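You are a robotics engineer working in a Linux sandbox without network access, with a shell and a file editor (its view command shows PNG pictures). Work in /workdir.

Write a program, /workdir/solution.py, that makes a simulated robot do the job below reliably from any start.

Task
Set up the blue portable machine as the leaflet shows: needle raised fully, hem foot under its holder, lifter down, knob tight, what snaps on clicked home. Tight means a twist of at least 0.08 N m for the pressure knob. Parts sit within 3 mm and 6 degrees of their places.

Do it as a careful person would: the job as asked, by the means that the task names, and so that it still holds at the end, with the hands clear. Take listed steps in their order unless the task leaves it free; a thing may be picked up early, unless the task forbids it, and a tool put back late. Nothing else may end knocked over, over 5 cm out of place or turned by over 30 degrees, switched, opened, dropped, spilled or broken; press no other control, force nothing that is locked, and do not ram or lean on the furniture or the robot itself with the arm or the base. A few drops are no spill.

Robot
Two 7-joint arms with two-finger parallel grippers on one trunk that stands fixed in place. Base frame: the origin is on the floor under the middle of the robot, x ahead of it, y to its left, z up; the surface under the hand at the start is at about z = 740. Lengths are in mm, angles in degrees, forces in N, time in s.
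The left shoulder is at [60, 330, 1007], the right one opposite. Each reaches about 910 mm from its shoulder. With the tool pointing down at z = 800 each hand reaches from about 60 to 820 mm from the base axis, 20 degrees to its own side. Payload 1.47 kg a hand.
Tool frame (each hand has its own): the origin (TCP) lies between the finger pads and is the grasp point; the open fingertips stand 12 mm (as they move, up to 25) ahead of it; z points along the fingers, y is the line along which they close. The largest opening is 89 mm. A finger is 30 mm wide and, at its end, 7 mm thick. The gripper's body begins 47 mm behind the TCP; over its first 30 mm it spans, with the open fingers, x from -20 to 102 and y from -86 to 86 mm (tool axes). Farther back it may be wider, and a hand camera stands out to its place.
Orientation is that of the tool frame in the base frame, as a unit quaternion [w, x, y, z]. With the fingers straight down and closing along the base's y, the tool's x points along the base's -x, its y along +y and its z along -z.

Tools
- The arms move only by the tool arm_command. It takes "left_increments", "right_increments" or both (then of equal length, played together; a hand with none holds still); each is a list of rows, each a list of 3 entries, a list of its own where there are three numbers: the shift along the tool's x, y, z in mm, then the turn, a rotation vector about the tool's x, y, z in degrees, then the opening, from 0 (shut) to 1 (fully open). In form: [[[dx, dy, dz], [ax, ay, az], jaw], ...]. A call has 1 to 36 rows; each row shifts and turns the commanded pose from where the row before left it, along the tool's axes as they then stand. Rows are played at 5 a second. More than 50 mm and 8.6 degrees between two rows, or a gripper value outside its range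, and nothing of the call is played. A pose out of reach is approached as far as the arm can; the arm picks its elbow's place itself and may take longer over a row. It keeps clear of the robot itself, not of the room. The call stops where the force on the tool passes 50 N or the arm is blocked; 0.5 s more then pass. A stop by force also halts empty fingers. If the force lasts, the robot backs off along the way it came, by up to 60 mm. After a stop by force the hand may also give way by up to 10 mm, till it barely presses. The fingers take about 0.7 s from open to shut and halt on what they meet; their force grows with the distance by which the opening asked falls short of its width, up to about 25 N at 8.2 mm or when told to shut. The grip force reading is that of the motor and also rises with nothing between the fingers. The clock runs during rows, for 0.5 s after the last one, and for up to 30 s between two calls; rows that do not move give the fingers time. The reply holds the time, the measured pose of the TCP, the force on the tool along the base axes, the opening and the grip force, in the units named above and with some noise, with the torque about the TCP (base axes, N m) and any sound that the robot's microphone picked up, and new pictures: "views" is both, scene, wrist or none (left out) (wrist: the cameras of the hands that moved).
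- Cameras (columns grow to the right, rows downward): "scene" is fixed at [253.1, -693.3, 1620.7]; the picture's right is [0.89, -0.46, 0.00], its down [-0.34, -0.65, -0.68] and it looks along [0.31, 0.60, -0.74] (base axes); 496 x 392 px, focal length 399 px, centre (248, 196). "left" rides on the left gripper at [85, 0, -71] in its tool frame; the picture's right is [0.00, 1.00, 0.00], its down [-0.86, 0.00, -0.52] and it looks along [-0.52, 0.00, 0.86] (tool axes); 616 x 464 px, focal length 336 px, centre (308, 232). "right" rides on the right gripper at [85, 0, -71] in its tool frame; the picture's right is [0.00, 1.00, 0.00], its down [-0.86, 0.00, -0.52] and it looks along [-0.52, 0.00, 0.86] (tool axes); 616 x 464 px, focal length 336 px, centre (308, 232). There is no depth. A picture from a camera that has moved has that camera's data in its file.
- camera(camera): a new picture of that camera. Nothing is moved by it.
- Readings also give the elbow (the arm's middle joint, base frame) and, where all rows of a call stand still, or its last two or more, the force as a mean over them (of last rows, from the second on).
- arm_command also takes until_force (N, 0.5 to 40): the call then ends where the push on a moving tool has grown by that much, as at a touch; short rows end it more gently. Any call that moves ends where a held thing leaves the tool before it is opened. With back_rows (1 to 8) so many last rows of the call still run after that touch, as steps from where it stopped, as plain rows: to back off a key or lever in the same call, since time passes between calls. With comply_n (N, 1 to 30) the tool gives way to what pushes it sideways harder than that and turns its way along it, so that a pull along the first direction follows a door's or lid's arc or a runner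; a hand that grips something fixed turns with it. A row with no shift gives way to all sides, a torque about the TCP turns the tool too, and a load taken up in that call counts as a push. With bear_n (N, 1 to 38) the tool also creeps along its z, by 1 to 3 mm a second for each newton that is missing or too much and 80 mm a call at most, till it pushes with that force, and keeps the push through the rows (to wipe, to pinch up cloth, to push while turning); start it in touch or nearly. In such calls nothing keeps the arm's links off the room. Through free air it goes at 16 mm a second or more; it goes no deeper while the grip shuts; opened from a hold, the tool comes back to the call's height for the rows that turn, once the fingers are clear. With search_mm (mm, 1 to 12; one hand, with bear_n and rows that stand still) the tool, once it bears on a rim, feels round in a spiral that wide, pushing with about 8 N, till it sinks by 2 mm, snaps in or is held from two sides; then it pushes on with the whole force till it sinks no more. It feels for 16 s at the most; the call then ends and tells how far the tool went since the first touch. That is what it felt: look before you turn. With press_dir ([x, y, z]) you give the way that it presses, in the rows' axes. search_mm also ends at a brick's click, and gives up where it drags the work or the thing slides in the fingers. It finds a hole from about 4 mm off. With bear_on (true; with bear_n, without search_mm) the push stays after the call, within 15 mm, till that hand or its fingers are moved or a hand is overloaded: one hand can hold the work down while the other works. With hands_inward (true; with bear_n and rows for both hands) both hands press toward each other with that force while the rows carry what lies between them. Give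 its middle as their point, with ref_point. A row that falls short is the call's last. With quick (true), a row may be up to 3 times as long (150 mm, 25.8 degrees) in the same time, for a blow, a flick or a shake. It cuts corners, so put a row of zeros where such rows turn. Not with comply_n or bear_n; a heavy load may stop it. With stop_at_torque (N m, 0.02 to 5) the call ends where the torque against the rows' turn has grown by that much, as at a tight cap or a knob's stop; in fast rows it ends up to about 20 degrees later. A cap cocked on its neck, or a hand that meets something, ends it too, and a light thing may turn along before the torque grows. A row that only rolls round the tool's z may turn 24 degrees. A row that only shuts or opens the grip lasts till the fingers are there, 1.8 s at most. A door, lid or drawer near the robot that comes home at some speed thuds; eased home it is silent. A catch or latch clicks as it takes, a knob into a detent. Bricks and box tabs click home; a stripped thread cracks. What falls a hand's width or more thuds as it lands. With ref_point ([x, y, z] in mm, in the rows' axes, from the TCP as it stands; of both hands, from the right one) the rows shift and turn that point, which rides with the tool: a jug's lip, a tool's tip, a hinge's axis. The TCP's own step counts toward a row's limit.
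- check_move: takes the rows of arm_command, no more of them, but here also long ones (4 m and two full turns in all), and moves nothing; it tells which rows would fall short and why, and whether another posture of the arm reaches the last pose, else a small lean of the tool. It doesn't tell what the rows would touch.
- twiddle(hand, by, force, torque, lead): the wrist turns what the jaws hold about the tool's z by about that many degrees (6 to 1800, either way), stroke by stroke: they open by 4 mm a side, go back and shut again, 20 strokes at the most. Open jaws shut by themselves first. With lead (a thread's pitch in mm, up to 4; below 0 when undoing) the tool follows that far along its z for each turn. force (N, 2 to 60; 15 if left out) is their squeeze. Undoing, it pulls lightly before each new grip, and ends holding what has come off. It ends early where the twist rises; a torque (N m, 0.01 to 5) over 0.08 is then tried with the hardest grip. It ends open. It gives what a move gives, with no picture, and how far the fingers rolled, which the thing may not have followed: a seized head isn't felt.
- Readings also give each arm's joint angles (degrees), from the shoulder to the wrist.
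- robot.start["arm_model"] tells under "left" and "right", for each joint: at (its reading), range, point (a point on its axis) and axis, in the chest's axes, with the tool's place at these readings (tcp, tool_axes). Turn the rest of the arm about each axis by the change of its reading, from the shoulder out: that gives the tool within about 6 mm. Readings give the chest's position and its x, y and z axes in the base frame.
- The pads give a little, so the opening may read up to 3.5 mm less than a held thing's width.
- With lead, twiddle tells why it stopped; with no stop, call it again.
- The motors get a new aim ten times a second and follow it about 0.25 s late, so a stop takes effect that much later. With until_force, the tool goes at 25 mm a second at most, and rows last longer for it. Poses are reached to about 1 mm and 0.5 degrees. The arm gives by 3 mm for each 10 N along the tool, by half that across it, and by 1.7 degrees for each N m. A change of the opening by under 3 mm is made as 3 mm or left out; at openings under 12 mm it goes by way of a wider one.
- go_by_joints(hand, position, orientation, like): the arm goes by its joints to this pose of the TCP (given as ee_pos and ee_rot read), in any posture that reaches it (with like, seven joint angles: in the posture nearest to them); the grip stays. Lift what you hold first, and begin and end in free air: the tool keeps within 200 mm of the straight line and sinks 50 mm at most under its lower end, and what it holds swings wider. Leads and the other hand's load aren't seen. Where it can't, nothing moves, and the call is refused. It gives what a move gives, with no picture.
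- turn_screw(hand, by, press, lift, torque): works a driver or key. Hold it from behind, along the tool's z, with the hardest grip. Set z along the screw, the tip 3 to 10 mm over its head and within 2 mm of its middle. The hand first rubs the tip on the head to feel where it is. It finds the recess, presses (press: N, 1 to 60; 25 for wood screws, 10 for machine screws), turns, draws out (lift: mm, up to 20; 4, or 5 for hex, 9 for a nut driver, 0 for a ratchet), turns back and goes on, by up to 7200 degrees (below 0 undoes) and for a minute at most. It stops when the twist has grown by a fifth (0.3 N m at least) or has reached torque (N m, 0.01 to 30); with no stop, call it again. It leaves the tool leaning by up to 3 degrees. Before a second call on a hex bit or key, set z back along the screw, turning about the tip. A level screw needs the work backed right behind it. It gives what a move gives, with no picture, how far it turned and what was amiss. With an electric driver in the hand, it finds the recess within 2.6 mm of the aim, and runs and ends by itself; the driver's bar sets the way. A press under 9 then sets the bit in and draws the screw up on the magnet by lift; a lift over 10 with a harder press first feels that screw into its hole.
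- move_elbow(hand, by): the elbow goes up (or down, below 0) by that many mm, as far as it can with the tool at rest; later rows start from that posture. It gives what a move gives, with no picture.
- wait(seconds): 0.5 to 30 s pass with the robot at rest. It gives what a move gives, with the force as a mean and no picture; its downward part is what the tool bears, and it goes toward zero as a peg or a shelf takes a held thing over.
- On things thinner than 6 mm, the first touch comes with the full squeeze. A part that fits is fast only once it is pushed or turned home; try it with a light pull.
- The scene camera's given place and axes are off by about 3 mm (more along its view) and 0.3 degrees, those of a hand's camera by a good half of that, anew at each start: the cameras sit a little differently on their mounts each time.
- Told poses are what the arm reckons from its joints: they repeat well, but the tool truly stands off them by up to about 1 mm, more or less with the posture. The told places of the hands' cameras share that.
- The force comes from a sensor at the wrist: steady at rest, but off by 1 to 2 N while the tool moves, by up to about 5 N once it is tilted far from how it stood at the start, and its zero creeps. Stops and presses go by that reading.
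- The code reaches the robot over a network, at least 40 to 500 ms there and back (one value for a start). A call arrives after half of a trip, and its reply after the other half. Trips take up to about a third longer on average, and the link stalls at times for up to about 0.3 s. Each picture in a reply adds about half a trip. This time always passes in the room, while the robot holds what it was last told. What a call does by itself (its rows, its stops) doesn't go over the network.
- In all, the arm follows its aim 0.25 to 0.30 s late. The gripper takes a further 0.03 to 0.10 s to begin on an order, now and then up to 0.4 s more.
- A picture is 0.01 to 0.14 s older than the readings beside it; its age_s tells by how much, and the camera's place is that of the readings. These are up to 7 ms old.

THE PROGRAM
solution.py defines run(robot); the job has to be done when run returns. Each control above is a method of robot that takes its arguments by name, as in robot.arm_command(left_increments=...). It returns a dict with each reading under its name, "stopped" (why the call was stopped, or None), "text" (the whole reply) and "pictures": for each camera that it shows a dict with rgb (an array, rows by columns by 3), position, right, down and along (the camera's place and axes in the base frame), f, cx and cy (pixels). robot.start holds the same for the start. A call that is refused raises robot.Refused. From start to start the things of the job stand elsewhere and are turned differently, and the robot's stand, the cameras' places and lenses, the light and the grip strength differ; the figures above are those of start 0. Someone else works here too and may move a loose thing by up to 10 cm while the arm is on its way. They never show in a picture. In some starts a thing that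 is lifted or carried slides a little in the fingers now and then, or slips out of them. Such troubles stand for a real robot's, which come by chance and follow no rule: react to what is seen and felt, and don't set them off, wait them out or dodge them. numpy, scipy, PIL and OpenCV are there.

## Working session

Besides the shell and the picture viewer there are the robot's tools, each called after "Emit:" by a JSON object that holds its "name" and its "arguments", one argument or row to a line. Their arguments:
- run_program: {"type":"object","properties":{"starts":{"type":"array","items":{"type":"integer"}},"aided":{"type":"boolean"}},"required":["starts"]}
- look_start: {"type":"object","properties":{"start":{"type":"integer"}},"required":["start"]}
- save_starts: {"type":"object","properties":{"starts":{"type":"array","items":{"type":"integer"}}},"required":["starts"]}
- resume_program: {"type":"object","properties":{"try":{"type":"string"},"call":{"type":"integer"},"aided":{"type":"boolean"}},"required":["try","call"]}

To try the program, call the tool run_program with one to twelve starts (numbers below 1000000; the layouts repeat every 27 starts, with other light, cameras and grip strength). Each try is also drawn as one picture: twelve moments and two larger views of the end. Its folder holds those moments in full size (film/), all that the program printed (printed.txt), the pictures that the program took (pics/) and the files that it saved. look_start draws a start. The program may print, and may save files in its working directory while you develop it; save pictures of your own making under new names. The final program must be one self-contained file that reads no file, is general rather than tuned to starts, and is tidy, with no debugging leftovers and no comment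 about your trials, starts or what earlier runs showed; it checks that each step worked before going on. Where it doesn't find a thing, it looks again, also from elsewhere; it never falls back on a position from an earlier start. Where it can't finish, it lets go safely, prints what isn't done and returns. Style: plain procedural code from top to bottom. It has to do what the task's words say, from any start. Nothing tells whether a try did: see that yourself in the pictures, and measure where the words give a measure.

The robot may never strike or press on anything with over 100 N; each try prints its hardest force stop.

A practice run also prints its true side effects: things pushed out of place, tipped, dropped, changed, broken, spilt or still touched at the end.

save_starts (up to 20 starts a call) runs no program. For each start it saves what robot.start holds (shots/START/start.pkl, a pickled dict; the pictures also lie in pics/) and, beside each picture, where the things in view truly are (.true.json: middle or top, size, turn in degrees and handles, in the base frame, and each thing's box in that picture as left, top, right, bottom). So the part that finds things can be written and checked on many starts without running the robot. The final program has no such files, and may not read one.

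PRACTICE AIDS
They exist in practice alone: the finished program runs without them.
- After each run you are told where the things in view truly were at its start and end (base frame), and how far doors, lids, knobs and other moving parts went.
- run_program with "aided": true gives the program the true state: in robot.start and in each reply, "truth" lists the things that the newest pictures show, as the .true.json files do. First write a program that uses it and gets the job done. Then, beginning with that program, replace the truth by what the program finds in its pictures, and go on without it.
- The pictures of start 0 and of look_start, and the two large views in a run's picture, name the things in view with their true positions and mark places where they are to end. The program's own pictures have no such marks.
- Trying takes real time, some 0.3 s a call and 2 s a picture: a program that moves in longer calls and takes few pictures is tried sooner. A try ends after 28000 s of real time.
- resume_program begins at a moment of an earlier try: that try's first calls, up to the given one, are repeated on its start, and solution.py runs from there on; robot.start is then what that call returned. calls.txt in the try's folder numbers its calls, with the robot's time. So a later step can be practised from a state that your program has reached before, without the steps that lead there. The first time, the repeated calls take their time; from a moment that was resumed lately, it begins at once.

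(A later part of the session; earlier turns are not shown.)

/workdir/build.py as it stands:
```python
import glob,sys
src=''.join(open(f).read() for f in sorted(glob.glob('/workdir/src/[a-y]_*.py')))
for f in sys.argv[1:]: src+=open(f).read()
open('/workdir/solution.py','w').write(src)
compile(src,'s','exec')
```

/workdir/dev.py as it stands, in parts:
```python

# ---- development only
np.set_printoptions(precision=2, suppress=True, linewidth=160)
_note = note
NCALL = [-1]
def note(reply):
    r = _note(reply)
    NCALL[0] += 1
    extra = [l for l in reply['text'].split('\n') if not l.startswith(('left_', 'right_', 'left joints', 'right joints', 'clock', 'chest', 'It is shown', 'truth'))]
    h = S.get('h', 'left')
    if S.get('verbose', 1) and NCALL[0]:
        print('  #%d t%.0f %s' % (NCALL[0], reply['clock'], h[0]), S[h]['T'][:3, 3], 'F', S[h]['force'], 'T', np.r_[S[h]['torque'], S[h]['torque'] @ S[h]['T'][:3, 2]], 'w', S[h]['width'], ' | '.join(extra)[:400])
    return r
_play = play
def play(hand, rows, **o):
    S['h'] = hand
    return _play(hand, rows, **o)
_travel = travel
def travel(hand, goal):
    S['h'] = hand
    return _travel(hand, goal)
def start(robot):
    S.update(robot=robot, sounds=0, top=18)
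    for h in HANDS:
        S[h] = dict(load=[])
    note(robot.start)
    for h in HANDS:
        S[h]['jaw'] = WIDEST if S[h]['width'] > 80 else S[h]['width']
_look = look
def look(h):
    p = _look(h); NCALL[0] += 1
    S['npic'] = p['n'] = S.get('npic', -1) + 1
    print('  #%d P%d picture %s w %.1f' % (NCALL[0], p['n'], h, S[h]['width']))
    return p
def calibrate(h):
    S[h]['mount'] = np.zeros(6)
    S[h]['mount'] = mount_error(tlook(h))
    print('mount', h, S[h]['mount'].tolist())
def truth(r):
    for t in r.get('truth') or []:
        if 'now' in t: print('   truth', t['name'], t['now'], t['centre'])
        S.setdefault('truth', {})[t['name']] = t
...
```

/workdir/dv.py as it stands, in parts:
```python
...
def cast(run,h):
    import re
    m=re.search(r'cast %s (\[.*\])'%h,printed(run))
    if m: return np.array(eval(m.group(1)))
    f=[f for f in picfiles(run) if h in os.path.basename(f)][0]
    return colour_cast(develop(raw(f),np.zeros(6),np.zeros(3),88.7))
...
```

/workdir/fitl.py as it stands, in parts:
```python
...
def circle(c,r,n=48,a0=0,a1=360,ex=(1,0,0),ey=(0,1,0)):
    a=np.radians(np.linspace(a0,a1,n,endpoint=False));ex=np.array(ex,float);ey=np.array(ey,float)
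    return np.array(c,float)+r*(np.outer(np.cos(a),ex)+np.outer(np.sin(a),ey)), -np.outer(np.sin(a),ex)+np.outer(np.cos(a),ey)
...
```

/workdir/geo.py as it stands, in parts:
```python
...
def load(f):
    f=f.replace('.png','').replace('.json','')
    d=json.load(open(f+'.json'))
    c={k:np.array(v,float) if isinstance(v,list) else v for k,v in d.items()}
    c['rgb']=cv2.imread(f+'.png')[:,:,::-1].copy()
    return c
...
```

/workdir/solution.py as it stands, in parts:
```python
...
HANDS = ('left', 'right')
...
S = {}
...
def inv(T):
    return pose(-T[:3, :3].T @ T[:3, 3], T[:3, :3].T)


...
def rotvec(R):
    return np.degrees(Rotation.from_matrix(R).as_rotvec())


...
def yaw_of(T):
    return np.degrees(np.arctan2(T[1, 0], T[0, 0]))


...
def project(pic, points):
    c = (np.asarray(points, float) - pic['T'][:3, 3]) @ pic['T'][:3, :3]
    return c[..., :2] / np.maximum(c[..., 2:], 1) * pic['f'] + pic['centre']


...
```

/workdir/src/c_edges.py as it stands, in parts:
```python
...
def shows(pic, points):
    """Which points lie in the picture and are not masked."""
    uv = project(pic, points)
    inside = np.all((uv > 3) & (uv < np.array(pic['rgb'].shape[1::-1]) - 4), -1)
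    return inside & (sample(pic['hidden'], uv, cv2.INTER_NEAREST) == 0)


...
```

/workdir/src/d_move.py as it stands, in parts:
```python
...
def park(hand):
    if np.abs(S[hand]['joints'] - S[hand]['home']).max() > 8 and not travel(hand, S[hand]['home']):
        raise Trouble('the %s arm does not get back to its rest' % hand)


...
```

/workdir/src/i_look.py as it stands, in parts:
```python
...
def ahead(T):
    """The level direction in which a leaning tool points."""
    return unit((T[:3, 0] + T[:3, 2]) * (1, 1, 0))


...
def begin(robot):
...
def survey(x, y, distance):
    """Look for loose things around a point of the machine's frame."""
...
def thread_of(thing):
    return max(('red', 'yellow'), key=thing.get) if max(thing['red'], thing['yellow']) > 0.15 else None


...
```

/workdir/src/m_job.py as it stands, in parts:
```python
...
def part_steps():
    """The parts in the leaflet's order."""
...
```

```bash
cd /workdir; python3 - <<'E'
import pickle
keys={tuple(np for np in [round(v) for v in pickle.load(open(f'/workdir/shots/{n}/start.pkl','rb'))['left_ee_pos']]):n for n in range(20)}
open('/workdir/dev.py','w').write('''
# ---- development only
import time, pickle, traceback, base64
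np.set_printoptions(precision=1, suppress=True, linewidth=200)
KEYS = %r
DEV = dict(n=-1, pic=-1, h='left', log=open('log.txt', 'w'), clock=0, fit=None)
_print = print
def log(*a):
    _print(*a, file=DEV['log'], flush=True)
def print(*a):
    _print(*a); log('!!', *a)
def start_id(robot):
    p = np.array(robot.start['left_ee_pos'])
    return next((n for k, n in KEYS.items() if np.abs(p - k).max() < 2), None)
_note = note
def note(reply):
    r = _note(reply)
    DEV['n'] += 1; DEV['clock'] = reply['clock']
    extra = [l for l in reply['text'].split('\\n') if not l.startswith(('left_', 'right_', 'left joints', 'right joints', 'clock', 'chest', 'It is shown', 'truth', 'stops so far'))]
    h = DEV['h']
    if DEV['n']:
        log('  #%%d t%%.0f %%s' %% (DEV['n'], reply['clock'], h[0]), S[h]['T'][:3, 3], 'F', S[h]['force'], 'tz %%.2f' %% (S[h]['torque'] @ S[h]['T'][:3, 2]), 'w', S[h]['width'], DEV.pop('what', ''), ' | '.join(extra).replace('; the commanded pose is now the measured one', '')[:300])
    return r
_play = play
def play(hand, rows, **o):
    DEV['h'] = hand; DEV['what'] = ' '.join('%%s=%%s' %% (k, v) for k, v in o.items() if k != 'press_dir')
    return _play(hand, rows, **o)
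_travel = travel
def travel(hand, goal):
    DEV['h'] = hand; DEV['what'] = 'travel'
    r = _travel(hand, goal)
    if not r: log('travel refused')
    return r
_look = look
def look(h):
    p = _look(h); DEV['n'] += 1; DEV['pic'] += 1; p['n'] = DEV['pic']
    log('  #%%d P%%d picture %%s w %%.1f' %% (DEV['n'], p['n'], h, S[h]['width']))
    return p
_fit_edges = fit_edges
def fit_edges(pics, models, *a, **k):
    x, share = _fit_edges(pics, models, *a, **k)
    DEV['fit'] = pics, models(x), share
    return x, share
def overlay(tag):
    pics, models, share = DEV['fit']
    pic = pics[-1]; uv = project(pic, models[-1][:, :3]); ok = shows(pic, models[-1][:, :3])
    if not ok.any(): ok[:] = True
    r = np.clip(np.ptp(uv[ok], axis=0).max() / 2 + 15, 50, 260); s = 200 / r; o = (uv[ok].max(0) + uv[ok].min(0)) / 2 - r
    im = cv2.warpAffine(pic['rgb'][:, :, ::-1], np.array([[s, 0, -o[0] * s], [0, s, -o[1] * s]]), (400, 400), flags=cv2.INTER_CUBIC)
    im = np.clip(255 * (im / 255 * 1.1) ** 0.8, 0, 255).astype(np.uint8)
    for p, k in zip(np.clip((uv - o) * s, -999, 999), ok):
        cv2.circle(im, (int(p[0] * 8), int(p[1] * 8)), 7, (0, 255, 0) if k else (0, 0, 255), -1, cv2.LINE_AA, 3)
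    cv2.putText(im, '%%d %%s %%.2f' %% (pic.get('n', -1), tag, share), (3, 14), 0, 0.5, (0, 255, 255), 1)
    cv2.imwrite('dbg_%%03d_%%s.jpg' %% (pic.get('n', -1), tag), im)
    return share
def six(T):
    return np.r_[T[:3, 3], rotvec(T[:3, :3])]
def wrapped(f, after):
    def g(*a, **k):
        t = time.process_time()
        try: r = f(*a, **k)
        except Trouble as e:
            after(e, time.process_time() - t, *a); raise
        after(r, time.process_time() - t, *a)
        return r
    return g
def bad(r): return isinstance(r, Trouble)
calibrate = wrapped(calibrate, lambda r, t, h: (log('mount', h, S[h]['mount'].tolist()), log('cast', h, S[h]['cast'].tolist())))
find_machine = wrapped(find_machine, lambda r, t: bad(r) or log('machine', [*map(float, S['machine'][:3, 3].round(2)), round(float(yaw_of(S['machine'])), 2)]))
notice = wrapped(notice, lambda r, t, *a: log('notice %%.1fs' %% t, ' '.join('%%s(%%d,%%d,%%d|%%d %%.2f%%s)' %% (v['kind'], *v['T'][:3, 3], yaw_of(v['T']), v['score'], ' ' + (thread_of(v) or '') if v['kind'] in ('bobbin', 'reel') else '') for v in r)))
locate = wrapped(locate, lambda r, t, pics, kind, T: log('locate', kind, six(r[0]), '%%.2f' %% r[1], overlay('loc') and ''))
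find_marks = wrapped(find_marks, lambda r, t, *a: log('marks', r if bad(r) else r[0], '%%.2f' %% overlay('marks'), 'M', S['machine'][:3, 3], '%%.2f' %% yaw_of(S['machine'])))
begin_at = wrapped(begin_at, lambda r, t, o, what, *a: log('begin_at', what, '%%.1fs' %% t, r if bad(r) else (r['hand'], 'cost %%d' %% r['cost'], 'head %%d lean %%d' %% (np.degrees(np.arctan2(*ahead(r['way'][-1])[1::-1])), np.degrees(np.arccos(np.clip(-r['way'][-1][2, 2], -1, 1)))), S[r['hand']]['joints'].round().tolist())))
_measure_held = measure_held
def measure_held(hand, pic):
    G = S[hand]['held'] and S[hand]['held']['G']
    try: return _measure_held(hand, pic)
    finally:
        if S[hand]['held']: log('held moved', six(G @ inv(S[hand]['held']['G'])), '%%.2f' %% overlay('held'))
lower = wrapped(lower, lambda r, t, *a: log('lowered to', r))
press_on = wrapped(press_on, lambda r, t, *a: log('pressed, high', r))
inspect = wrapped(inspect, lambda r, t, hand, step, P: log('inspect', '%%.2f' %% overlay('insp')))
note_fitted = wrapped(note_fitted, lambda r, t, step, Q: log('fitted', step['name'], six(inv(S['machine'] @ step['seat']) @ Q), 'clicks', S['clicks'], overlay('fit') and ''))
mark_angle = wrapped(mark_angle, lambda r, t, pic: log('mark', r))
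lifter_angle = wrapped(lifter_angle, lambda r, t, pic: log('lifter', r))
_persist = persist
def persist(action, *what):
    log('=====', action.__name__, what[0]['name'] if what else '', 'call', DEV['n'], 't %%.0f' %% DEV['clock'], 'cpu %%.0f' %% time.process_time())
    pickle.dump({k: v for k, v in S.items() if k != 'robot'}, open('state_%%04d.pkl' %% DEV['n'], 'wb'))
    return _persist(action, *what)
def only(robot, names, views=(2, 1, 0)):
    steps = {s['name']: s for s in part_steps()}
    try:
        begin(robot)
        notice(find_machine(), PARTS, S['machine'][:3, 3], 450)
        for k in views: survey(*AROUND[k])
        for name in names:
            try: persist(fit, steps[name]) if name in steps else persist(globals()[name])
            except Trouble as e:
                print('Not done:', name, e)
                if any(S[h]['held'] for h in HANDS): break
        for hand in HANDS: park(hand)
    except Exception:
        print(traceback.format_exc())
    _print('\\n' * 2000)
''' % keys)
E
cat > x4.py <<'E'
def run(robot):
    n = start_id(robot)
    A = ['bobbin case', 'wound bobbin', 'hook cover', 'bed extension']
    B = ['raise_needle', 'hem foot', 'lower_lifter']
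    C = ['empty bobbin', 'pressure knob']
    D = ['left spool post', 'left felt', 'red reel', 'left spool cap']
    only(robot, *{6: (A, (2, 0)), 12: (A[2:], (2,)), 7: (B, (0,)), 15: (B[1:], (0,)), 2: (C, (0,)), 13: (D, (1,))}[n])
E
sed -i 's/f for f in picfiles(run) if h in/f for f in picfiles(run) if h in/; s#def printed(run): return open(rdir(run)+./printed.txt.).read()#def printed(run): return open(rdir(run)+("/log.txt" if os.path.exists(rdir(run)+"/log.txt") else "/printed.txt")).read()#' dv.py; grep -n 'def printed' dv.py; python3 build.py dev.py x4.py; python3 -m pyflakes solution.py 2>/dev/null | head
```

```text
36:def printed(run): return open(rdir(run)+("/log.txt" if os.path.exists(rdir(run)+"/log.txt") else "/printed.txt")).read()
```

Emit:
{"name": "run_program", "arguments": {
  "starts": [6,12,7,15,2,13]
}}

```text
start 6: the program ran to its end; ended at 82 s after 52 calls; force stops 0; side effects: none; picture: runs/014_start6/film.png
truly, at the start (base frame, mm): bobbin case middle [564.0, 325.0, 750.0], turned -82.0 degrees; wound bobbin middle [564.0, 255.0, 750.0], turned -82.0 degrees; bed extension middle [426.0, -125.0, 765.0], turned 164.0 degrees; rolled hem foot middle [489.0, 316.0, 758.0], turned -82.0 degrees; spool felt middle [442.0, -397.0, 754.0], turned -70.0 degrees; cotton reel middle [559.0, -353.0, 765.0], turned -70.0 degrees; spool felt middle [465.0, -458.0, 754.0], turned -70.0 degrees; cotton reel middle [582.0, -414.0, 765.0], turned -70.0 degrees; hook cover middle [421.0, 35.0, 746.0], turned 2.0 degrees; unwound bobbin middle [504.0, 246.0, 750.0], turned -82.0 degrees; pressure knob middle [618.0, 245.0, 752.0], turned -82.0 degrees; spool post middle [616.0, -332.0, 784.0], turned -70.0 degrees; spool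 cap middle [500.0, -375.0, 751.0], turned -70.0 degrees; spool post middle [633.0, -379.0, 784.0], turned -70.0 degrees; spool cap middle [523.0, -436.0, 751.0], turned -70.0 degrees; foot lifter middle [611.0, -27.0, 890.0], turned to 0.1 degrees (shut 0.0, open 50.0)
truly, at the end (base frame, mm): bobbin case middle [593.0, 35.0, 785.0], turned -136.0 degrees; wound bobbin middle [564.0, 255.0, 750.0], turned -82.0 degrees; bed extension middle [426.0, -125.0, 765.0], turned 164.0 degrees; rolled hem foot middle [489.0, 316.0, 758.0], turned -82.0 degrees; spool felt middle [442.0, -397.0, 754.0], turned -70.0 degrees; cotton reel middle [559.0, -353.0, 765.0], turned -70.0 degrees; spool felt middle [465.0, -458.0, 754.0], turned -70.0 degrees; cotton reel middle [582.0, -414.0, 765.0], turned -70.0 degrees; hook cover middle [421.0, 35.0, 746.0], turned 2.0 degrees; unwound bobbin middle [504.0, 246.0, 750.0], turned -82.0 degrees; pressure knob middle [618.0, 245.0, 752.0], turned -82.0 degrees; spool post middle [616.0, -332.0, 784.0], turned -70.0 degrees; spool cap middle [500.0, -375.0, 751.0], turned -70.0 degrees; spool post middle [633.0, -379.0, 784.0], turned -70.0 degrees; spool cap middle [523.0, -436.0, 751.0], turned -70.0 degrees; needle rod middle [637.0, 34.0, 846.0], slid to -0.0 (shut -1.0, open 21.0)
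truly, parts that move: foot lifter turns from 0 (shut) to 50 (open) degrees: 0.1 at the start, 0.1 to 0.1 on the way, 0.1 at the end; balance wheel turns from 0 (shut) to 200 (open) degrees: -0 at the start, -0 to -0 on the way, -0 at the end; needle rod slides from -1 (shut) to 21 (open) mm: -0 at the start, -0 to -0 on the way, -0 at the end
tep, inspect(hand, step, P))
                      ~~~~~~~^^^^^^^^^^^^^^^
  File "solution.py", line 1652, in g
    try: r = f(*a, **k)
             ~^^^^^^^^^
  File "solution.py", line 1302, in inspect
    Q, share = fit_part([masked(pic, S['machine'], BODY[:1] * (P[2, 3] < TABLE + 100))], shape, P, (2, 2, 2, 1, 1, twist), (6, 4, 2.5, 1.5))
                                                   ~~~~~~~~~^~~~~~~~~~~~~~~~~~~~~~~~~
TypeError: can't multiply sequence by non-int of type 'numpy.bool'

start 12: the program ran to its end; ended at 251 s after 153 calls; force stops 0; side effects: none; picture: runs/014_start12/film.png
truly, at the start (base frame, mm): bobbin case middle [600.0, 289.0, 750.0], turned -88.0 degrees; wound bobbin middle [592.0, 218.0, 750.0], turned -88.0 degrees; bed extension middle [445.0, -29.0, 765.0], turned 114.0 degrees; rolled hem foot middle [524.0, 287.0, 758.0], turned -88.0 degrees; spool felt middle [600.0, -366.0, 754.0], turned -92.0 degrees; cotton reel middle [725.0, -371.0, 765.0], turned -92.0 degrees; spool felt middle [597.0, -431.0, 754.0], turned -92.0 degrees; cotton reel middle [722.0, -436.0, 765.0], turned -92.0 degrees; hook cover middle [423.0, 200.0, 746.0], turned -123.0 degrees; unwound bobbin middle [532.0, 216.0, 750.0], turned -88.0 degrees; pressure knob middle [645.0, 203.0, 752.0], turned -88.0 degrees; spool post middle [785.0, -373.0, 784.0], turned -92.0 degrees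; spool cap middle [662.0, -368.0, 751.0], turned -92.0 degrees; spool post middle [783.0, -423.0, 784.0], turned -92.0 degrees; spool cap middle [659.0, -433.0, 751.0], turned -92.0 degrees; foot lifter middle [611.0, -27.0, 890.0], turned to 0.1 degrees (shut 0.0, open 50.0)
truly, at the end (base frame, mm): bobbin case middle [600.0, 289.0, 750.0], turned -88.0 degrees; wound bobbin middle [592.0, 218.0, 750.0], turned -88.0 degrees; bed extension middle [626.0, 124.0, 777.0], turned -90.0 degrees; rolled hem foot middle [524.0, 287.0, 758.0], turned -88.0 degrees; spool felt middle [600.0, -366.0, 754.0], turned -92.0 degrees; cotton reel middle [725.0, -371.0, 765.0], turned -92.0 degrees; spool felt middle [597.0, -431.0, 754.0], turned -92.0 degrees; cotton reel middle [722.0, -436.0, 765.0], turned -92.0 degrees; hook cover middle [423.0, 200.0, 746.0], turned -123.0 degrees; unwound bobbin middle [532.0, 216.0, 750.0], turned -88.0 degrees; pressure knob middle [645.0, 203.0, 752.0], turned -88.0 degrees; spool post middle [785.0, -373.0, 784.0], turned -92.0 degrees; spool cap middle [662.0, -368.0, 751.0], turned -92.0 degrees; spool post middle [783.0, -423.0, 784.0], turned -92.0 degrees; spool cap middle [659.0, -433.0, 751.0], turned -92.0 degrees; balance wheel middle [648.0, -239.0, 926.0], turned to -0.0 degrees (shut 0.0, open 200.0)
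truly, parts that move: foot lifter turns from 0 (shut) to 50 (open) degrees: 0.1 at the start, 0.1 to 0.1 on the way, 0.1 at the end; balance wheel turns from 0 (shut) to 200 (open) degrees: -0 at the start, -0 to -0 on the way, -0 at the end; needle rod slides from -1 (shut) to 21 (open) mm: -0 at the start, -0 to -0 on the way, -0 at the end
over is not where it was seen
Trying again: the hook cover is not where it was seen
Trying again: the hook cover is not where it was seen
Not done: hook cover the hook cover is not where it was seen
Trying again: no arm reaches the side of the extension
Trying again: no arm reaches the bed extension
Trying again: no arm reaches the bed extension
Trying again: no arm reaches the bed extension
Trying again: no arm reaches the bed extension
Not done: bed extension no arm reaches the bed extension

start 7: the program ran to its end; ended at 62 s after 43 calls; force stops 0; side effects: portable foot is still touched; picture: runs/014_start7/film.png
truly, at the start (base frame, mm): bobbin case middle [533.0, 311.0, 750.0], turned -109.0 degrees; wound bobbin middle [501.0, 248.0, 750.0], turned -109.0 degrees; bed extension middle [390.0, -143.0, 765.0], turned -151.0 degrees; rolled hem foot middle [462.0, 336.0, 758.0], turned -109.0 degrees; spool felt middle [555.0, -400.0, 754.0], turned -70.0 degrees; cotton reel middle [673.0, -358.0, 765.0], turned -70.0 degrees; spool felt middle [577.0, -462.0, 754.0], turned -70.0 degrees; cotton reel middle [694.0, -419.0, 765.0], turned -70.0 degrees; hook cover middle [437.0, 117.0, 746.0], turned -99.0 degrees; unwound bobbin middle [444.0, 267.0, 750.0], turned -109.0 degrees; pressure knob middle [545.0, 215.0, 752.0], turned -109.0 degrees; spool post middle [729.0, -338.0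, 784.0], turned -70.0 degrees; spool cap middle [613.0, -379.0, 751.0], turned -70.0 degrees; spool post middle [746.0, -385.0, 784.0], turned -70.0 degrees; spool cap middle [635.0, -441.0, 751.0], turned -70.0 degrees; foot lifter middle [611.0, -27.0, 890.0], turned to 0.1 degrees (shut 0.0, open 50.0)
truly, at the end (base frame, mm): bobbin case middle [533.0, 311.0, 750.0], turned -109.0 degrees; wound bobbin middle [501.0, 248.0, 750.0], turned -109.0 degrees; bed extension middle [390.0, -143.0, 765.0], turned -151.0 degrees; rolled hem foot middle [448.0, 313.0, 1102.0], turned 89.0 degrees; spool felt middle [555.0, -400.0, 754.0], turned -70.0 degrees; cotton reel middle [673.0, -358.0, 765.0], turned -70.0 degrees; spool felt middle [577.0, -462.0, 754.0], turned -70.0 degrees; cotton reel middle [694.0, -419.0, 765.0], turned -70.0 degrees; hook cover middle [437.0, 117.0, 746.0], turned -99.0 degrees; unwound bobbin middle [444.0, 267.0, 750.0], turned -109.0 degrees; pressure knob middle [545.0, 215.0, 752.0], turned -109.0 degrees; spool post middle [729.0, -338.0, 784.0], turned -70.0 degrees; spool cap middle [613.0, -379.0, 751.0], turned -70.0 degrees; spool post middle [746.0, -385.0, 784.0], turned -70.0 degrees; spool cap middle [635.0, -441.0, 751.0], turned -70.0 degrees; balance wheel middle [648.0, -239.0, 926.0], turned to -0.0 degrees (shut 0.0, open 200.0)
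truly, parts that move: foot lifter turns from 0 (shut) to 50 (open) degrees: 0.1 at the start, 0.1 to 0.1 on the way, 0.1 at the end; balance wheel turns from 0 (shut) to 200 (open) degrees: -0 at the start, -0 to -0 on the way, -0 at the end
l
Trying again: no arm reaches the wheel
Not done: raise_needle no arm reaches the wheel
Trying again: stopped (left hand): the arm was blocked (forearm on something outside); the commanded pose is now the measured one
Trying again: no arm reaches the place of the hem foot
Trying again: no arm reaches the place of the hem foot
Trying again: no arm reaches the place of the hem foot
Trying again: no arm reaches the place of the hem foot
Not done: hem foot no arm reaches the place of the hem foot

start 15: the program ran to its end; ended at 908 s after 658 calls; force stops 1, the hardest at 50 N; side effects: none; picture: runs/014_start15/film.png
truly, at the start (base frame, mm): bobbin case middle [512.0, 460.0, 750.0], turned -79.0 degrees; wound bobbin middle [515.0, 389.0, 750.0], turned -79.0 degrees; bed extension middle [443.0, 189.0, 765.0], turned 142.0 degrees; rolled hem foot middle [438.0, 447.0, 758.0], turned -79.0 degrees; spool felt middle [477.0, -171.0, 754.0], turned -82.0 degrees; cotton reel middle [601.0, -155.0, 765.0], turned -82.0 degrees; spool felt middle [485.0, -236.0, 754.0], turned -82.0 degrees; cotton reel middle [609.0, -219.0, 765.0], turned -82.0 degrees; hook cover middle [637.0, 476.0, 757.0], turned -161.0 degrees; unwound bobbin middle [456.0, 378.0, 750.0], turned -79.0 degrees; pressure knob middle [570.0, 382.0, 752.0], turned -79.0 degrees; spool post middle [660.0, -147.0, 784.0], turned -82.0 degrees; spool cap middle [538.0, -163.0, 751.0], turned -82.0 degrees; spool post middle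 [667.0, -196.0, 784.0], turned -82.0 degrees; spool cap middle [547.0, -228.0, 751.0], turned -82.0 degrees; balance wheel middle [648.0, -89.0, 926.0], turned to -0.0 degrees (shut 0.0, open 200.0)
truly, at the end (base frame, mm): bobbin case middle [512.0, 460.0, 750.0], turned -79.0 degrees; wound bobbin middle [515.0, 389.0, 750.0], turned -79.0 degrees; bed extension middle [443.0, 189.0, 765.0], turned 142.0 degrees; rolled hem foot middle [463.0, -15.0, 742.0], turned -129.0 degrees; spool felt middle [477.0, -171.0, 754.0], turned -82.0 degrees; cotton reel middle [601.0, -155.0, 765.0], turned -82.0 degrees; spool felt middle [485.0, -236.0, 754.0], turned -82.0 degrees; cotton reel middle [609.0, -219.0, 765.0], turned -82.0 degrees; hook cover middle [637.0, 476.0, 757.0], turned -161.0 degrees; unwound bobbin middle [456.0, 378.0, 750.0], turned -79.0 degrees; pressure knob middle [570.0, 382.0, 752.0], turned -79.0 degrees; spool post middle [660.0, -147.0, 784.0], turned -82.0 degrees; spool cap middle [538.0, -163.0, 751.0], turned -82.0 degrees; spool post middle [667.0, -196.0, 784.0], turned -82.0 degrees; spool cap middle [547.0, -228.0, 751.0], turned -82.0 degrees; balance wheel middle [648.0, -89.0, 926.0], turned to -0.0 degrees (shut 0.0, open 200.0)
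truly, parts that move: balance wheel turns from 0 (shut) to 200 (open) degrees: -0 at the start, -0 to -0 on the way, -0 at the end; foot lifter turns from 0 (shut) to 50 (open) degrees: 0.1 at the start, 0.1 to 50 on the way, 50 at the end; needle rod slides from -1 (shut) to 21 (open) mm: -0 at the start, -0 to -0 on the way, -0 at the end
 to be
Trying again: the hem foot cannot be gripped as it has to be
Trying again: the hem foot cannot be gripped as it has to be
Trying again: the hem foot cannot be gripped as it has to be
Not done: hem foot the hem foot cannot be gripped as it has to be
Trying again: the lifter does not show
Trying again: the lifter does not show
Trying again: the lifter does not show
Trying again: the lifter does not show
Trying again: the lifter does not show
Not done: lower_lifter the lifter does not show

start 2: the program ran to its end; ended at 78 s after 52 calls; force stops 0; side effects: none; picture: runs/014_start2/film.png
truly, at the start (base frame, mm): bobbin case middle [539.0, 267.0, 750.0], turned -56.0 degrees; wound bobbin middle [569.0, 203.0, 750.0], turned -56.0 degrees; bed extension middle [396.0, -153.0, 765.0], turned 109.0 degrees; rolled hem foot middle [475.0, 225.0, 758.0], turned -56.0 degrees; spool felt middle [529.0, -337.0, 754.0], turned -94.0 degrees; cotton reel middle [654.0, -346.0, 765.0], turned -94.0 degrees; spool felt middle [525.0, -402.0, 754.0], turned -94.0 degrees; cotton reel middle [649.0, -411.0, 765.0], turned -94.0 degrees; hook cover middle [421.0, 286.0, 752.0], turned 68.0 degrees; unwound bobbin middle [520.0, 169.0, 750.0], turned -56.0 degrees; pressure knob middle [622.0, 218.0, 752.0], turned -56.0 degrees; spool post middle [714.0, -350.0, 784.0], turned -94.0 degrees; spool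 cap middle [591.0, -341.0, 751.0], turned -94.0 degrees; spool post middle [710.0, -400.0, 784.0], turned -94.0 degrees; spool cap middle [587.0, -406.0, 751.0], turned -94.0 degrees; foot lifter middle [611.0, -77.0, 890.0], turned to 0.1 degrees (shut 0.0, open 50.0)
truly, at the end (base frame, mm): bobbin case middle [539.0, 267.0, 750.0], turned -56.0 degrees; wound bobbin middle [569.0, 203.0, 750.0], turned -56.0 degrees; bed extension middle [396.0, -153.0, 765.0], turned 109.0 degrees; rolled hem foot middle [475.0, 225.0, 758.0], turned -56.0 degrees; spool felt middle [529.0, -337.0, 754.0], turned -94.0 degrees; cotton reel middle [654.0, -346.0, 765.0], turned -94.0 degrees; spool felt middle [525.0, -402.0, 754.0], turned -94.0 degrees; cotton reel middle [649.0, -411.0, 765.0], turned -94.0 degrees; hook cover middle [421.0, 286.0, 752.0], turned 68.0 degrees; unwound bobbin middle [643.0, -235.0, 986.0], turned -97.0 degrees; pressure knob middle [622.0, 218.0, 752.0], turned -56.0 degrees; spool post middle [714.0, -350.0, 784.0], turned -94.0 degrees; spool cap middle [591.0, -341.0, 751.0], turned -94.0 degrees; spool post middle [710.0, -400.0, 784.0], turned -94.0 degrees; spool cap middle [587.0, -406.0, 751.0], turned -94.0 degrees; balance wheel middle [648.0, -289.0, 926.0], turned to -0.0 degrees (shut 0.0, open 200.0)
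truly, parts that move: foot lifter turns from 0 (shut) to 50 (open) degrees: 0.1 at the start, 0.1 to 0.1 on the way, 0.1 at the end; balance wheel turns from 0 (shut) to 200 (open) degrees: -0 at the start, -0 to -0 on the way, -0 at the end
tep, inspect(hand, step, P))
                      ~~~~~~~^^^^^^^^^^^^^^^
  File "solution.py", line 1652, in g
    try: r = f(*a, **k)
             ~^^^^^^^^^
  File "solution.py", line 1302, in inspect
    Q, share = fit_part([masked(pic, S['machine'], BODY[:1] * (P[2, 3] < TABLE + 100))], shape, P, (2, 2, 2, 1, 1, twist), (6, 4, 2.5, 1.5))
                                                   ~~~~~~~~~^~~~~~~~~~~~~~~~~~~~~~~~~
TypeError: can't multiply sequence by non-int of type 'numpy.bool'

start 13: the program ran to its end; ended at 93 s after 56 calls; force stops 0; side effects: portable pin1 is still touched; picture: runs/014_start13/film.png
truly, at the start (base frame, mm): bobbin case middle [666.0, 360.0, 750.0], turned -93.0 degrees; wound bobbin middle [653.0, 290.0, 750.0], turned -93.0 degrees; bed extension middle [472.0, 3.0, 765.0], turned -73.0 degrees; rolled hem foot middle [591.0, 365.0, 758.0], turned -93.0 degrees; spool felt middle [542.0, -288.0, 754.0], turned -77.0 degrees; cotton reel middle [664.0, -260.0, 765.0], turned -77.0 degrees; spool felt middle [557.0, -352.0, 754.0], turned -77.0 degrees; cotton reel middle [678.0, -323.0, 765.0], turned -77.0 degrees; hook cover middle [544.0, 273.0, 756.0], turned 84.0 degrees; unwound bobbin middle [593.0, 294.0, 750.0], turned -93.0 degrees; pressure knob middle [704.0, 271.0, 752.0], turned -93.0 degrees; spool post middle [722.0, -246.0, 784.0], turned -77.0 degrees; spool cap middle [602.0, -274.0, 751.0], turned -77.0 degrees; spool post middle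 [733.0, -295.0, 784.0], turned -77.0 degrees; spool cap middle [617.0, -338.0, 751.0], turned -77.0 degrees; balance wheel middle [698.0, -190.0, 926.0], turned to -0.0 degrees (shut 0.0, open 200.0)
truly, at the end (base frame, mm): bobbin case middle [666.0, 360.0, 750.0], turned -93.0 degrees; wound bobbin middle [653.0, 290.0, 750.0], turned -93.0 degrees; bed extension middle [472.0, 3.0, 765.0], turned -73.0 degrees; rolled hem foot middle [591.0, 365.0, 758.0], turned -93.0 degrees; spool felt middle [542.0, -288.0, 754.0], turned -77.0 degrees; cotton reel middle [664.0, -260.0, 765.0], turned -77.0 degrees; spool felt middle [557.0, -352.0, 754.0], turned -77.0 degrees; cotton reel middle [678.0, -324.0, 765.0], turned -77.0 degrees; hook cover middle [544.0, 273.0, 756.0], turned 84.0 degrees; unwound bobbin middle [593.0, 294.0, 750.0], turned -93.0 degrees; pressure knob middle [704.0, 271.0, 752.0], turned -93.0 degrees; spool post middle [722.0, -247.0, 784.0], turned -77.0 degrees; spool cap middle [602.0, -274.0, 751.0], turned -77.0 degrees; spool post middle [445.0, -313.0, 1124.0], turned -95.0 degrees; spool cap middle [617.0, -338.0, 751.0], turned -77.0 degrees; balance wheel middle [698.0, -190.0, 926.0], turned to -0.0 degrees (shut 0.0, open 200.0)
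truly, parts that move: balance wheel turns from 0 (shut) to 200 (open) degrees: -0 at the start, -0 to -0 on the way, -0 at the end; foot lifter turns from 0 (shut) to 50 (open) degrees: 0.1 at the start, 0.1 to 0.1 on the way, 0.1 at the end
Trying again: the part does not show between the fingers as it should
Trying again: the part does not show between the fingers as it should
Trying again: the part does not show between the fingers as it should
Trying again: the part does not show between the fingers as it should
Trying again: the part does not show between the fingers as it should
Not done: left spool post the part does not show between the fingers as it should
```

```bash
cd /workdir; cut -c1-260 runs/014_start6/log.txt | head -90
```

```text
  #1 t4 l [ 439.7  313.5 1129.9] F [-0.2  0.   0. ] tz 0.01 w 88.8 travel 
  #2 t5 l [ 439.7  313.2 1130. ] F [-0.2 -0.1  0. ] tz 0.01 w 88.8  
  #3 t6 l [ 439.7  313.2 1130. ] F [-0.2 -0.2 -0.1] tz -0.00 w 88.8  
  #4 P0 picture left w 88.8
mount left [-0.02632532593237713, -0.8581067731164929, 3.2403061241214397, -0.02887952324829436, 0.030794443105165388, 0.13461360544478454]
cast left [0.04504982709884642, -0.006014590263366704, -0.12441277503967285]
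  #5 t10 r [ 439.6 -313.3 1130.4] F [0.  0.2 0.1] tz -0.03 w 88.8 travel 
  #6 t11 r [ 439.5 -313.3 1130.3] F [ 0.  -0.1  0.3] tz -0.03 w 88.8  
  #7 t12 r [ 439.5 -313.3 1130.3] F [0.1 0.1 0.1] tz -0.03 w 88.8  
  #8 P1 picture right w 88.8
mount right [-0.004375781934068556, 0.15605000120754703, -0.017423576457986794, -0.00306670054977426, -0.02119557196035967, -0.055940815520210796]
cast right [-0.009150166511535662, 0.02688085556030273, -0.015889935195446014]
  #9 t15 r [ 554.9   29.5 1135. ] F [0.  0.  0.2] tz -0.03 w 88.8 travel 
begin_at a place to look from 0.0s ('right', 'cost 77', 'head 0 lean 31', [42.0, 8.0, 1.0, 89.0, -24.0, 61.0, 51.0])
  #10 t16 r [ 554.9   29.4 1135.1] F [-0.1  0.   0.1] tz -0.03 w 88.8  
  #11 P2 picture right w 88.8
machine [592.83, 35.86, 740.0, -0.12]
notice 5.0s bobbin(563,254,744|0 1.00 ) reel(559,-351,744|0 0.91 red) case(564,326,741|0 0.85) cap(500,-371,746|0 0.78) extension(426,-124,740|-105 0.76) cover(420,34,738|92 0.69) knob(617,244,743|0 0.68) foot(487,316,753|2 0.65) felt(441,-397,750|0 0.65) felt
  #12 t24 r [ 439.6 -313.7 1129.9] F [0.2 0.1 0.2] tz -0.03 w 88.8 travel 
  #13 t27 l [366.8  16.3 975.8] F [-0.4 -0.1 -0.1] tz 0.01 w 88.8 travel 
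begin_at a place to look from 0.0s ('left', 'cost 64', 'head 0 lean 31', [48.0, -18.0, 7.0, 141.0, -35.0, 43.0, 78.0])
  #14 t28 l [366.9  16.3 975.8] F [-0.5  0.  -0.1] tz 0.01 w 88.8  
  #15 P3 picture left w 88.8
notice 3.1s bobbin(562,252,745|0 1.00 red) bobbin(504,244,744|0 0.99 ) extension(425,-125,739|-105 0.96) cover(420,33,741|92 0.88)
  #16 t33 l [518.  306.3 976. ] F [-0.4 -0.6  0.5] tz 0.01 w 88.8 travel 
begin_at a place to look from 0.0s ('left', 'cost 61', 'head 0 lean 31', [2.0, -20.0, 2.0, 148.0, -3.0, 21.0, 6.0])
  #17 t34 l [518.2 305.8 975.6] F [-0.4 -0.4  0.5] tz 0.00 w 88.8  
  #18 P4 picture left w 88.8
notice 3.1s bobbin(504,245,744|0 0.99 ) bobbin(563,253,746|0 0.98 red) case(563,323,747|0 0.90) cover(420,34,740|92 0.70) foot(488,314,759|7 0.69) knob(616,243,744|0 0.59)
===== fit bobbin case call 18 t 34 cpu 12
  #19 t40 l [ 439.6  313.1 1130.3] F [ 0.  -0.3  0.2] tz 0.00 w 88.8 travel 
  #20 t42 r [479.1 213.5 964.8] F [-0.2 -0.2 -0.2] tz -0.02 w 88.8 travel 
  #21 t44 r [515.7 260.6 814.3] F [ 0.1 -0.5  0.1] tz -0.02 w 88.8  
begin_at the bobbin case 0.3s ('right', 'cost 47', 'head 52 lean 51', [53.0, 50.0, -1.0, 98.0, -2.0, -20.0, 2.0])
  #22 t45 r [515.8 260.8 814.7] F [ 0.  -0.3  0. ] tz -0.01 w 44.4  
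  #23 t46 r [515.8 260.8 814.7] F [-0.1 -0.3  0. ] tz -0.02 w 44.4  
  #24 P5 picture right w 44.4
notice 0.6s case(564,325,742|0 0.92) knob(617,245,743|0 0.70) bobbin(504,246,744|0 0.60 )
locate case [564.3 325.3 744.   -0.    0.   -0. ] 0.92 
  #25 t49 r [557.  316.8 795.8] F [ 0.1 -0.3  0.1] tz -0.01 w 43.9  
  #26 t50 r [556.9 316.7 795.7] F [ 0.1 -0.5  0. ] tz -0.02 w 43.9  
  #27 P6 picture right w 43.9
locate case [564.3 325.6 744.   -0.    0.   -0. ] 0.87 
  #28 t51 r [557.7 317.6 795.8] F [-0.2 -0.5 -0.1] tz -0.02 w 43.9  
  #29 t53 r [557.8 317.1 778.1] F [-0.4 -0.4 -0.1] tz -0.02 w 43.9 until_force=6 
  #30 t54 r [558.2 317.3 778.5] F [-0.1 -0.3 -0.2] tz -0.02 w 43.9  
  #31 t56 r [558.4 317.2 778.5] F [ 0.  -0.4  0.2] tz -0.01 w 31.9  
  #32 t57 r [558.4 316.7 798.8] F [-0.2 -0.6 -0.4] tz -0.02 w 31.9  
  #33 t59 r [557.6 317.2 823.3] F [ 0.1 -0.4 -0.3] tz -0.02 w 31.9  
  #34 t61 r [502.9 245.8 862.4] F [ 0.1 -0.4 -0.3] tz -0.02 w 31.9 travel 
  #35 t64 r [463.2 -19.7 892.6] F [ 0.1 -0.1 -0.1] tz -0.04 w 31.9  
  #36 t65 r [534.4  36.  852.9] F [ 0.1 -0.2  0. ] tz -0.06 w 31.9  
begin_at the place of the bobbin case 0.3s ('right', 'cost 81', 'head 0 lean 52', [75.0, 42.0, -19.0, 104.0, 102.0, -34.0, -49.0])
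  #37 t66 r [534.4  36.  852.8] F [ 0.1 -0.2 -0.2] tz -0.06 w 31.9  
  #38 P7 picture right w 31.9
held moved [ 0.9 -0.1 -0.7  0.   0.   0. ] 0.89
marks [ 0.3 -0.9  0.2  0.2] 0.81 M [593.1  35.  740.2] 0.08
  #39 t68 r [582.6  34.4 846.5] F [ 0.2  0.  -0.1] tz -0.05 w 31.9  
  #40 t69 r [582.5  34.1 846.5] F [ 0.2 -0.1 -0.1] tz -0.05 w 31.9  
  #41 P8 picture right w 31.9
held moved [-0.1 -0.  -0.3  0.   0.   0. ] 0.86
  #42 t71 r [581.5  34.6 822.7] F [ 0.2 -0.3  0. ] tz -0.05 w 31.9  
  #43 t72 r [581.4  34.7 822.6] F [ 0.2 -0.5 -0.1] tz -0.05 w 31.9  
  #44 t73 r [582.6  35.1 823.6] F [ 0.2 -0.2 -0.2] tz -0.06 w 31.9  
  #45 t74 r [582.2  34.1 823.3] F [ 0.2 -0.2 -0.1] tz -0.05 w 31.9  
  #46 t76 r [582.5  34.4 813.5] F [-0.2 -0.3  3.5] tz -0.02 w 31.9 until_force=6 
lowered to -0.7172941535909558
  #47 t77 r [581.8  34.6 811.4] F [-0.1  0.  -0.2] tz -0.05 w 39.6  
  #48 t79 r [582.5  34.7 845.2] F [0.3 0.  0.2] tz -0.05 w 39.6  
  #49 t81 r [534.1  33.9 852. ] F [ 0.2 -0.1 -0.1] tz -0.06 w 39.6  
  #50 t82 r [534.3  34.  852.1] F [ 0.2 -0.3  0.1] tz -0.06 w 39.6  
  #51 P9 picture right w 39.6
!! Traceback (most recent call last):
  File "solution.py", line 1689, in only
    try: persist(fit, steps[name]) if name in steps else persist(globals()[name])
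         ~~~~~~~^^^^^^^^^^^^^^^^^^
  File "solution.py", line 1681, in persist
    return _persist(action, *what)
  File "solution.py", line 1567, in persist
    return action(*what)
  File "solution.py", line 1560, in fit
    step['fit'](hand, step)
    ~~~~~~~~~~~^^^^^^^^^^^^
  File "solution.py", line 1328, in put_on
    note_fitted(step, inspect(hand, step, P))
                      ~~~~~~~^^^^^^^^^^^^^^^
  File "solution.py", line 1652, in g
    try: r = f(*a, **k)
             ~^^^^^^^^^
  File "solution.py", line 1302, in inspect
```

```bash
cd /workdir; sed -n '/=====/,$p' runs/014_start7/log.txt | cut -c1-260 | head -60; echo; sed -n '/=====/,$p' runs/014_start2/log.txt | cut -c1-200 | tail -32 | head -24
```

```text
===== raise_needle  call 16 t 25 cpu 9
begin_at the wheel 0.2s no arm reaches the wheel
!! Trying again: no arm reaches the wheel
begin_at the wheel 0.2s no arm reaches the wheel
!! Trying again: no arm reaches the wheel
begin_at the wheel 0.2s no arm reaches the wheel
!! Trying again: no arm reaches the wheel
begin_at the wheel 0.2s no arm reaches the wheel
!! Trying again: no arm reaches the wheel
begin_at the wheel 0.3s no arm reaches the wheel
!! Trying again: no arm reaches the wheel
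begin_at the wheel 0.3s no arm reaches the wheel
!! Not done: raise_needle no arm reaches the wheel
===== fit hem foot call 16 t 25 cpu 10
  #17 t34 l [532.2 312.5 827.1] F [-0.1  1.8 -0.9] tz 0.00 w 88.8 travel 
begin_at the hem foot 0.3s ('left', 'cost 440', 'head 161 lean 44', [30.0, 54.0, -37.0, 72.0, 13.0, 104.0, 154.0])
  #18 t36 l [531.9 312.3 826.7] F [-0.1  2.  -0.5] tz -0.00 w 26.8  
  #19 t36 l [531.9 312.3 826.8] F [ 0.2  2.  -0.8] tz -0.01 w 26.8  
  #20 P4 picture left w 26.8
notice 1.6s bobbin(444,266,743|0 1.00 ) bobbin(501,247,743|0 1.00 ) foot(461,335,756|-18 0.90) case(533,310,743|0 0.68)
locate foot [461.3 336.  756.    0.   -0.  -18.5] 0.91 
  #21 t40 l [475.9 330.9 802.3] F [ 0.2  1.9 -0.8] tz -0.00 w 26.8  
  #22 t40 l [476.  330.9 802.1] F [-0.1  2.  -0.6] tz 0.00 w 26.8  
  #23 P5 picture left w 26.8
locate foot [461.2 335.9 756.    0.    0.  -18.5] 0.93 
  #24 t42 l [476.  330.9 802.1] F [ 0.1  1.8 -0.8] tz 0.01 w 26.8  
  #25 t43 l [476.3 330.8 783.6] F [-0.2  2.1 -0.7] tz -0.00 w 26.8 until_force=6 
  #26 t44 l [476.2 330.9 783.9] F [-0.2  2.1 -0.7] tz -0.00 w 26.8  
  #27 t45 l [476.2 330.9 783.8] F [-0.2  2.1 -0.7] tz -0.00 w 14.4  
  #28 t47 l [475.6 331.5 804.2] F [ 0.2  1.8 -0.8] tz -0.00 w 14.4  
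  #29 t48 l [475.1 331.  828.4] F [-0.3  2.1 -0.7] tz -0.00 w 14.4  
  #30 t50 l [281.5  41.2 998.9] F [-1.5  0.9  1. ] tz -0.01 w 14.4 travel 
begin_at a place to look from 0.1s ('left', 'cost 69', 'head 15 lean 45', [78.0, -24.0, 0.0, 143.0, -48.0, 72.0, 114.0])
  #31 t51 l [281.9  41.3 999. ] F [-1.4  0.9  0.8] tz -0.00 w 14.4  
  #32 P6 picture left w 14.4
held moved [-0.1  0.3 -0.5 -0.  -0.  -0. ] 0.86
  #33 t52 l [ 282.1   41.7 1039.1] F [-1.3  0.8  1.2] tz -0.01 w 14.4 travel 
  #34 t54 l [ 281.8   41.5 1079.7] F [-1.6  1.   1.1] tz -0.00 w 14.4  
travel refused
  #35 t55 l [ 282.4   41.9 1119.8] F [-1.1  1.   1.2] tz -0.01 w 14.4 travel 
  #36 t56 l [ 282.4   41.6 1159. ] F [-1.6  1.   1. ] tz -0.01 w 14.4  
  #37 t60 l [296.2  63.7 952.5] F [ 0.6 -1.1 -0.2] tz -0.01 w 14.4  the left forearm leant on something, up to 24 N | stopped (left hand): the arm was blocked (forearm on something outside)
begin_at a bare place on the table 0.4s stopped (left hand): the arm was blocked (forearm on something outside); the commanded pose is now the measured one
!! Trying again: stopped (left hand): the arm was blocked (forearm on something outside); the commanded pose is now the measured one
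begin_at the place of the hem foot 0.0s no arm reaches the place of the hem foot
!! Trying again: no arm reaches the place of the hem foot
begin_at the place of the hem foot 0.0s no arm reaches the place of the hem foot
!! Trying again: no arm reaches the place of the hem foot
begin_at the place of the hem foot 0.0s no arm reaches the place of the hem foot
!! Trying again: no arm reaches the place of the hem foot
begin_at the place of the hem foot 0.0s no arm reaches the place of the hem foot
!! Trying again: no arm reaches the place of the hem foot
begin_at the place of the hem foot 0.0s no arm reaches the place of the hem foot
!! Not done: hem foot no arm reaches the place of the hem foot
  #38 t62 l [ 440.   313.3 1129.8] F [-1.3  0.3  0.2] tz 0.00 w 14.4 travel 

  #44 t64 r [ 638.3 -235.8 1011. ] F [ 0.  -0.1  0.9] tz 0.00 w 19.9 until_force=6 stopped in row 8 (right hand): the force on the tool changed by as much as was asked; the commanded pose now lies on 
lowered to 3.30061453742087
  #45 t66 r [ 638.3 -235.8 1010.7] F [-2.3 -1.  11.5] tz -0.00 w 19.9 bear_n=11.0 
  #46 t69 r [ 638.3 -235.9 1010.5] F [-4.5 -1.4 15.8] tz -0.01 w 19.9 bear_n=16.5 
  #47 t71 r [ 638.3 -236.  1009. ] F [-6.8 -1.5 21.6] tz -0.02 w 19.6 bear_n=22 heard: snap
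  #48 t73 r [ 638.2 -236.1 1008.8] F [-0.2  0.1  0. ] tz 0.00 w 28.1  
  #49 t75 r [ 638.4 -235.3 1017. ] F [ 0.1  0.1 -0.1] tz 0.00 w 28.1  
  #50 t77 r [ 591.3 -242.8 1025. ] F [ 0.  -0.1  0. ] tz 0.00 w 28.1  
  #51 t78 r [ 591.3 -242.8 1025.2] F [0.  0.3 0.1] tz 0.01 w 28.1  
  #52 P9 picture right w 28.1
!! Traceback (most recent call last):
  File "solution.py", line 1689, in only
    try: persist(fit, steps[name]) if name in steps else persist(globals()[name])
         ~~~~~~~^^^^^^^^^^^^^^^^^^
  File "solution.py", line 1681, in persist
    return _persist(action, *what)
  File "solution.py", line 1567, in persist
    return action(*what)
  File "solution.py", line 1560, in fit
    step['fit'](hand, step)
    ~~~~~~~~~~~^^^^^^^^^^^^
  File "solution.py", line 1328, in put_on
    note_fitted(step, inspect(hand, step, P))
                      ~~~~~~~^^^^^^^^^^^^^^^
```

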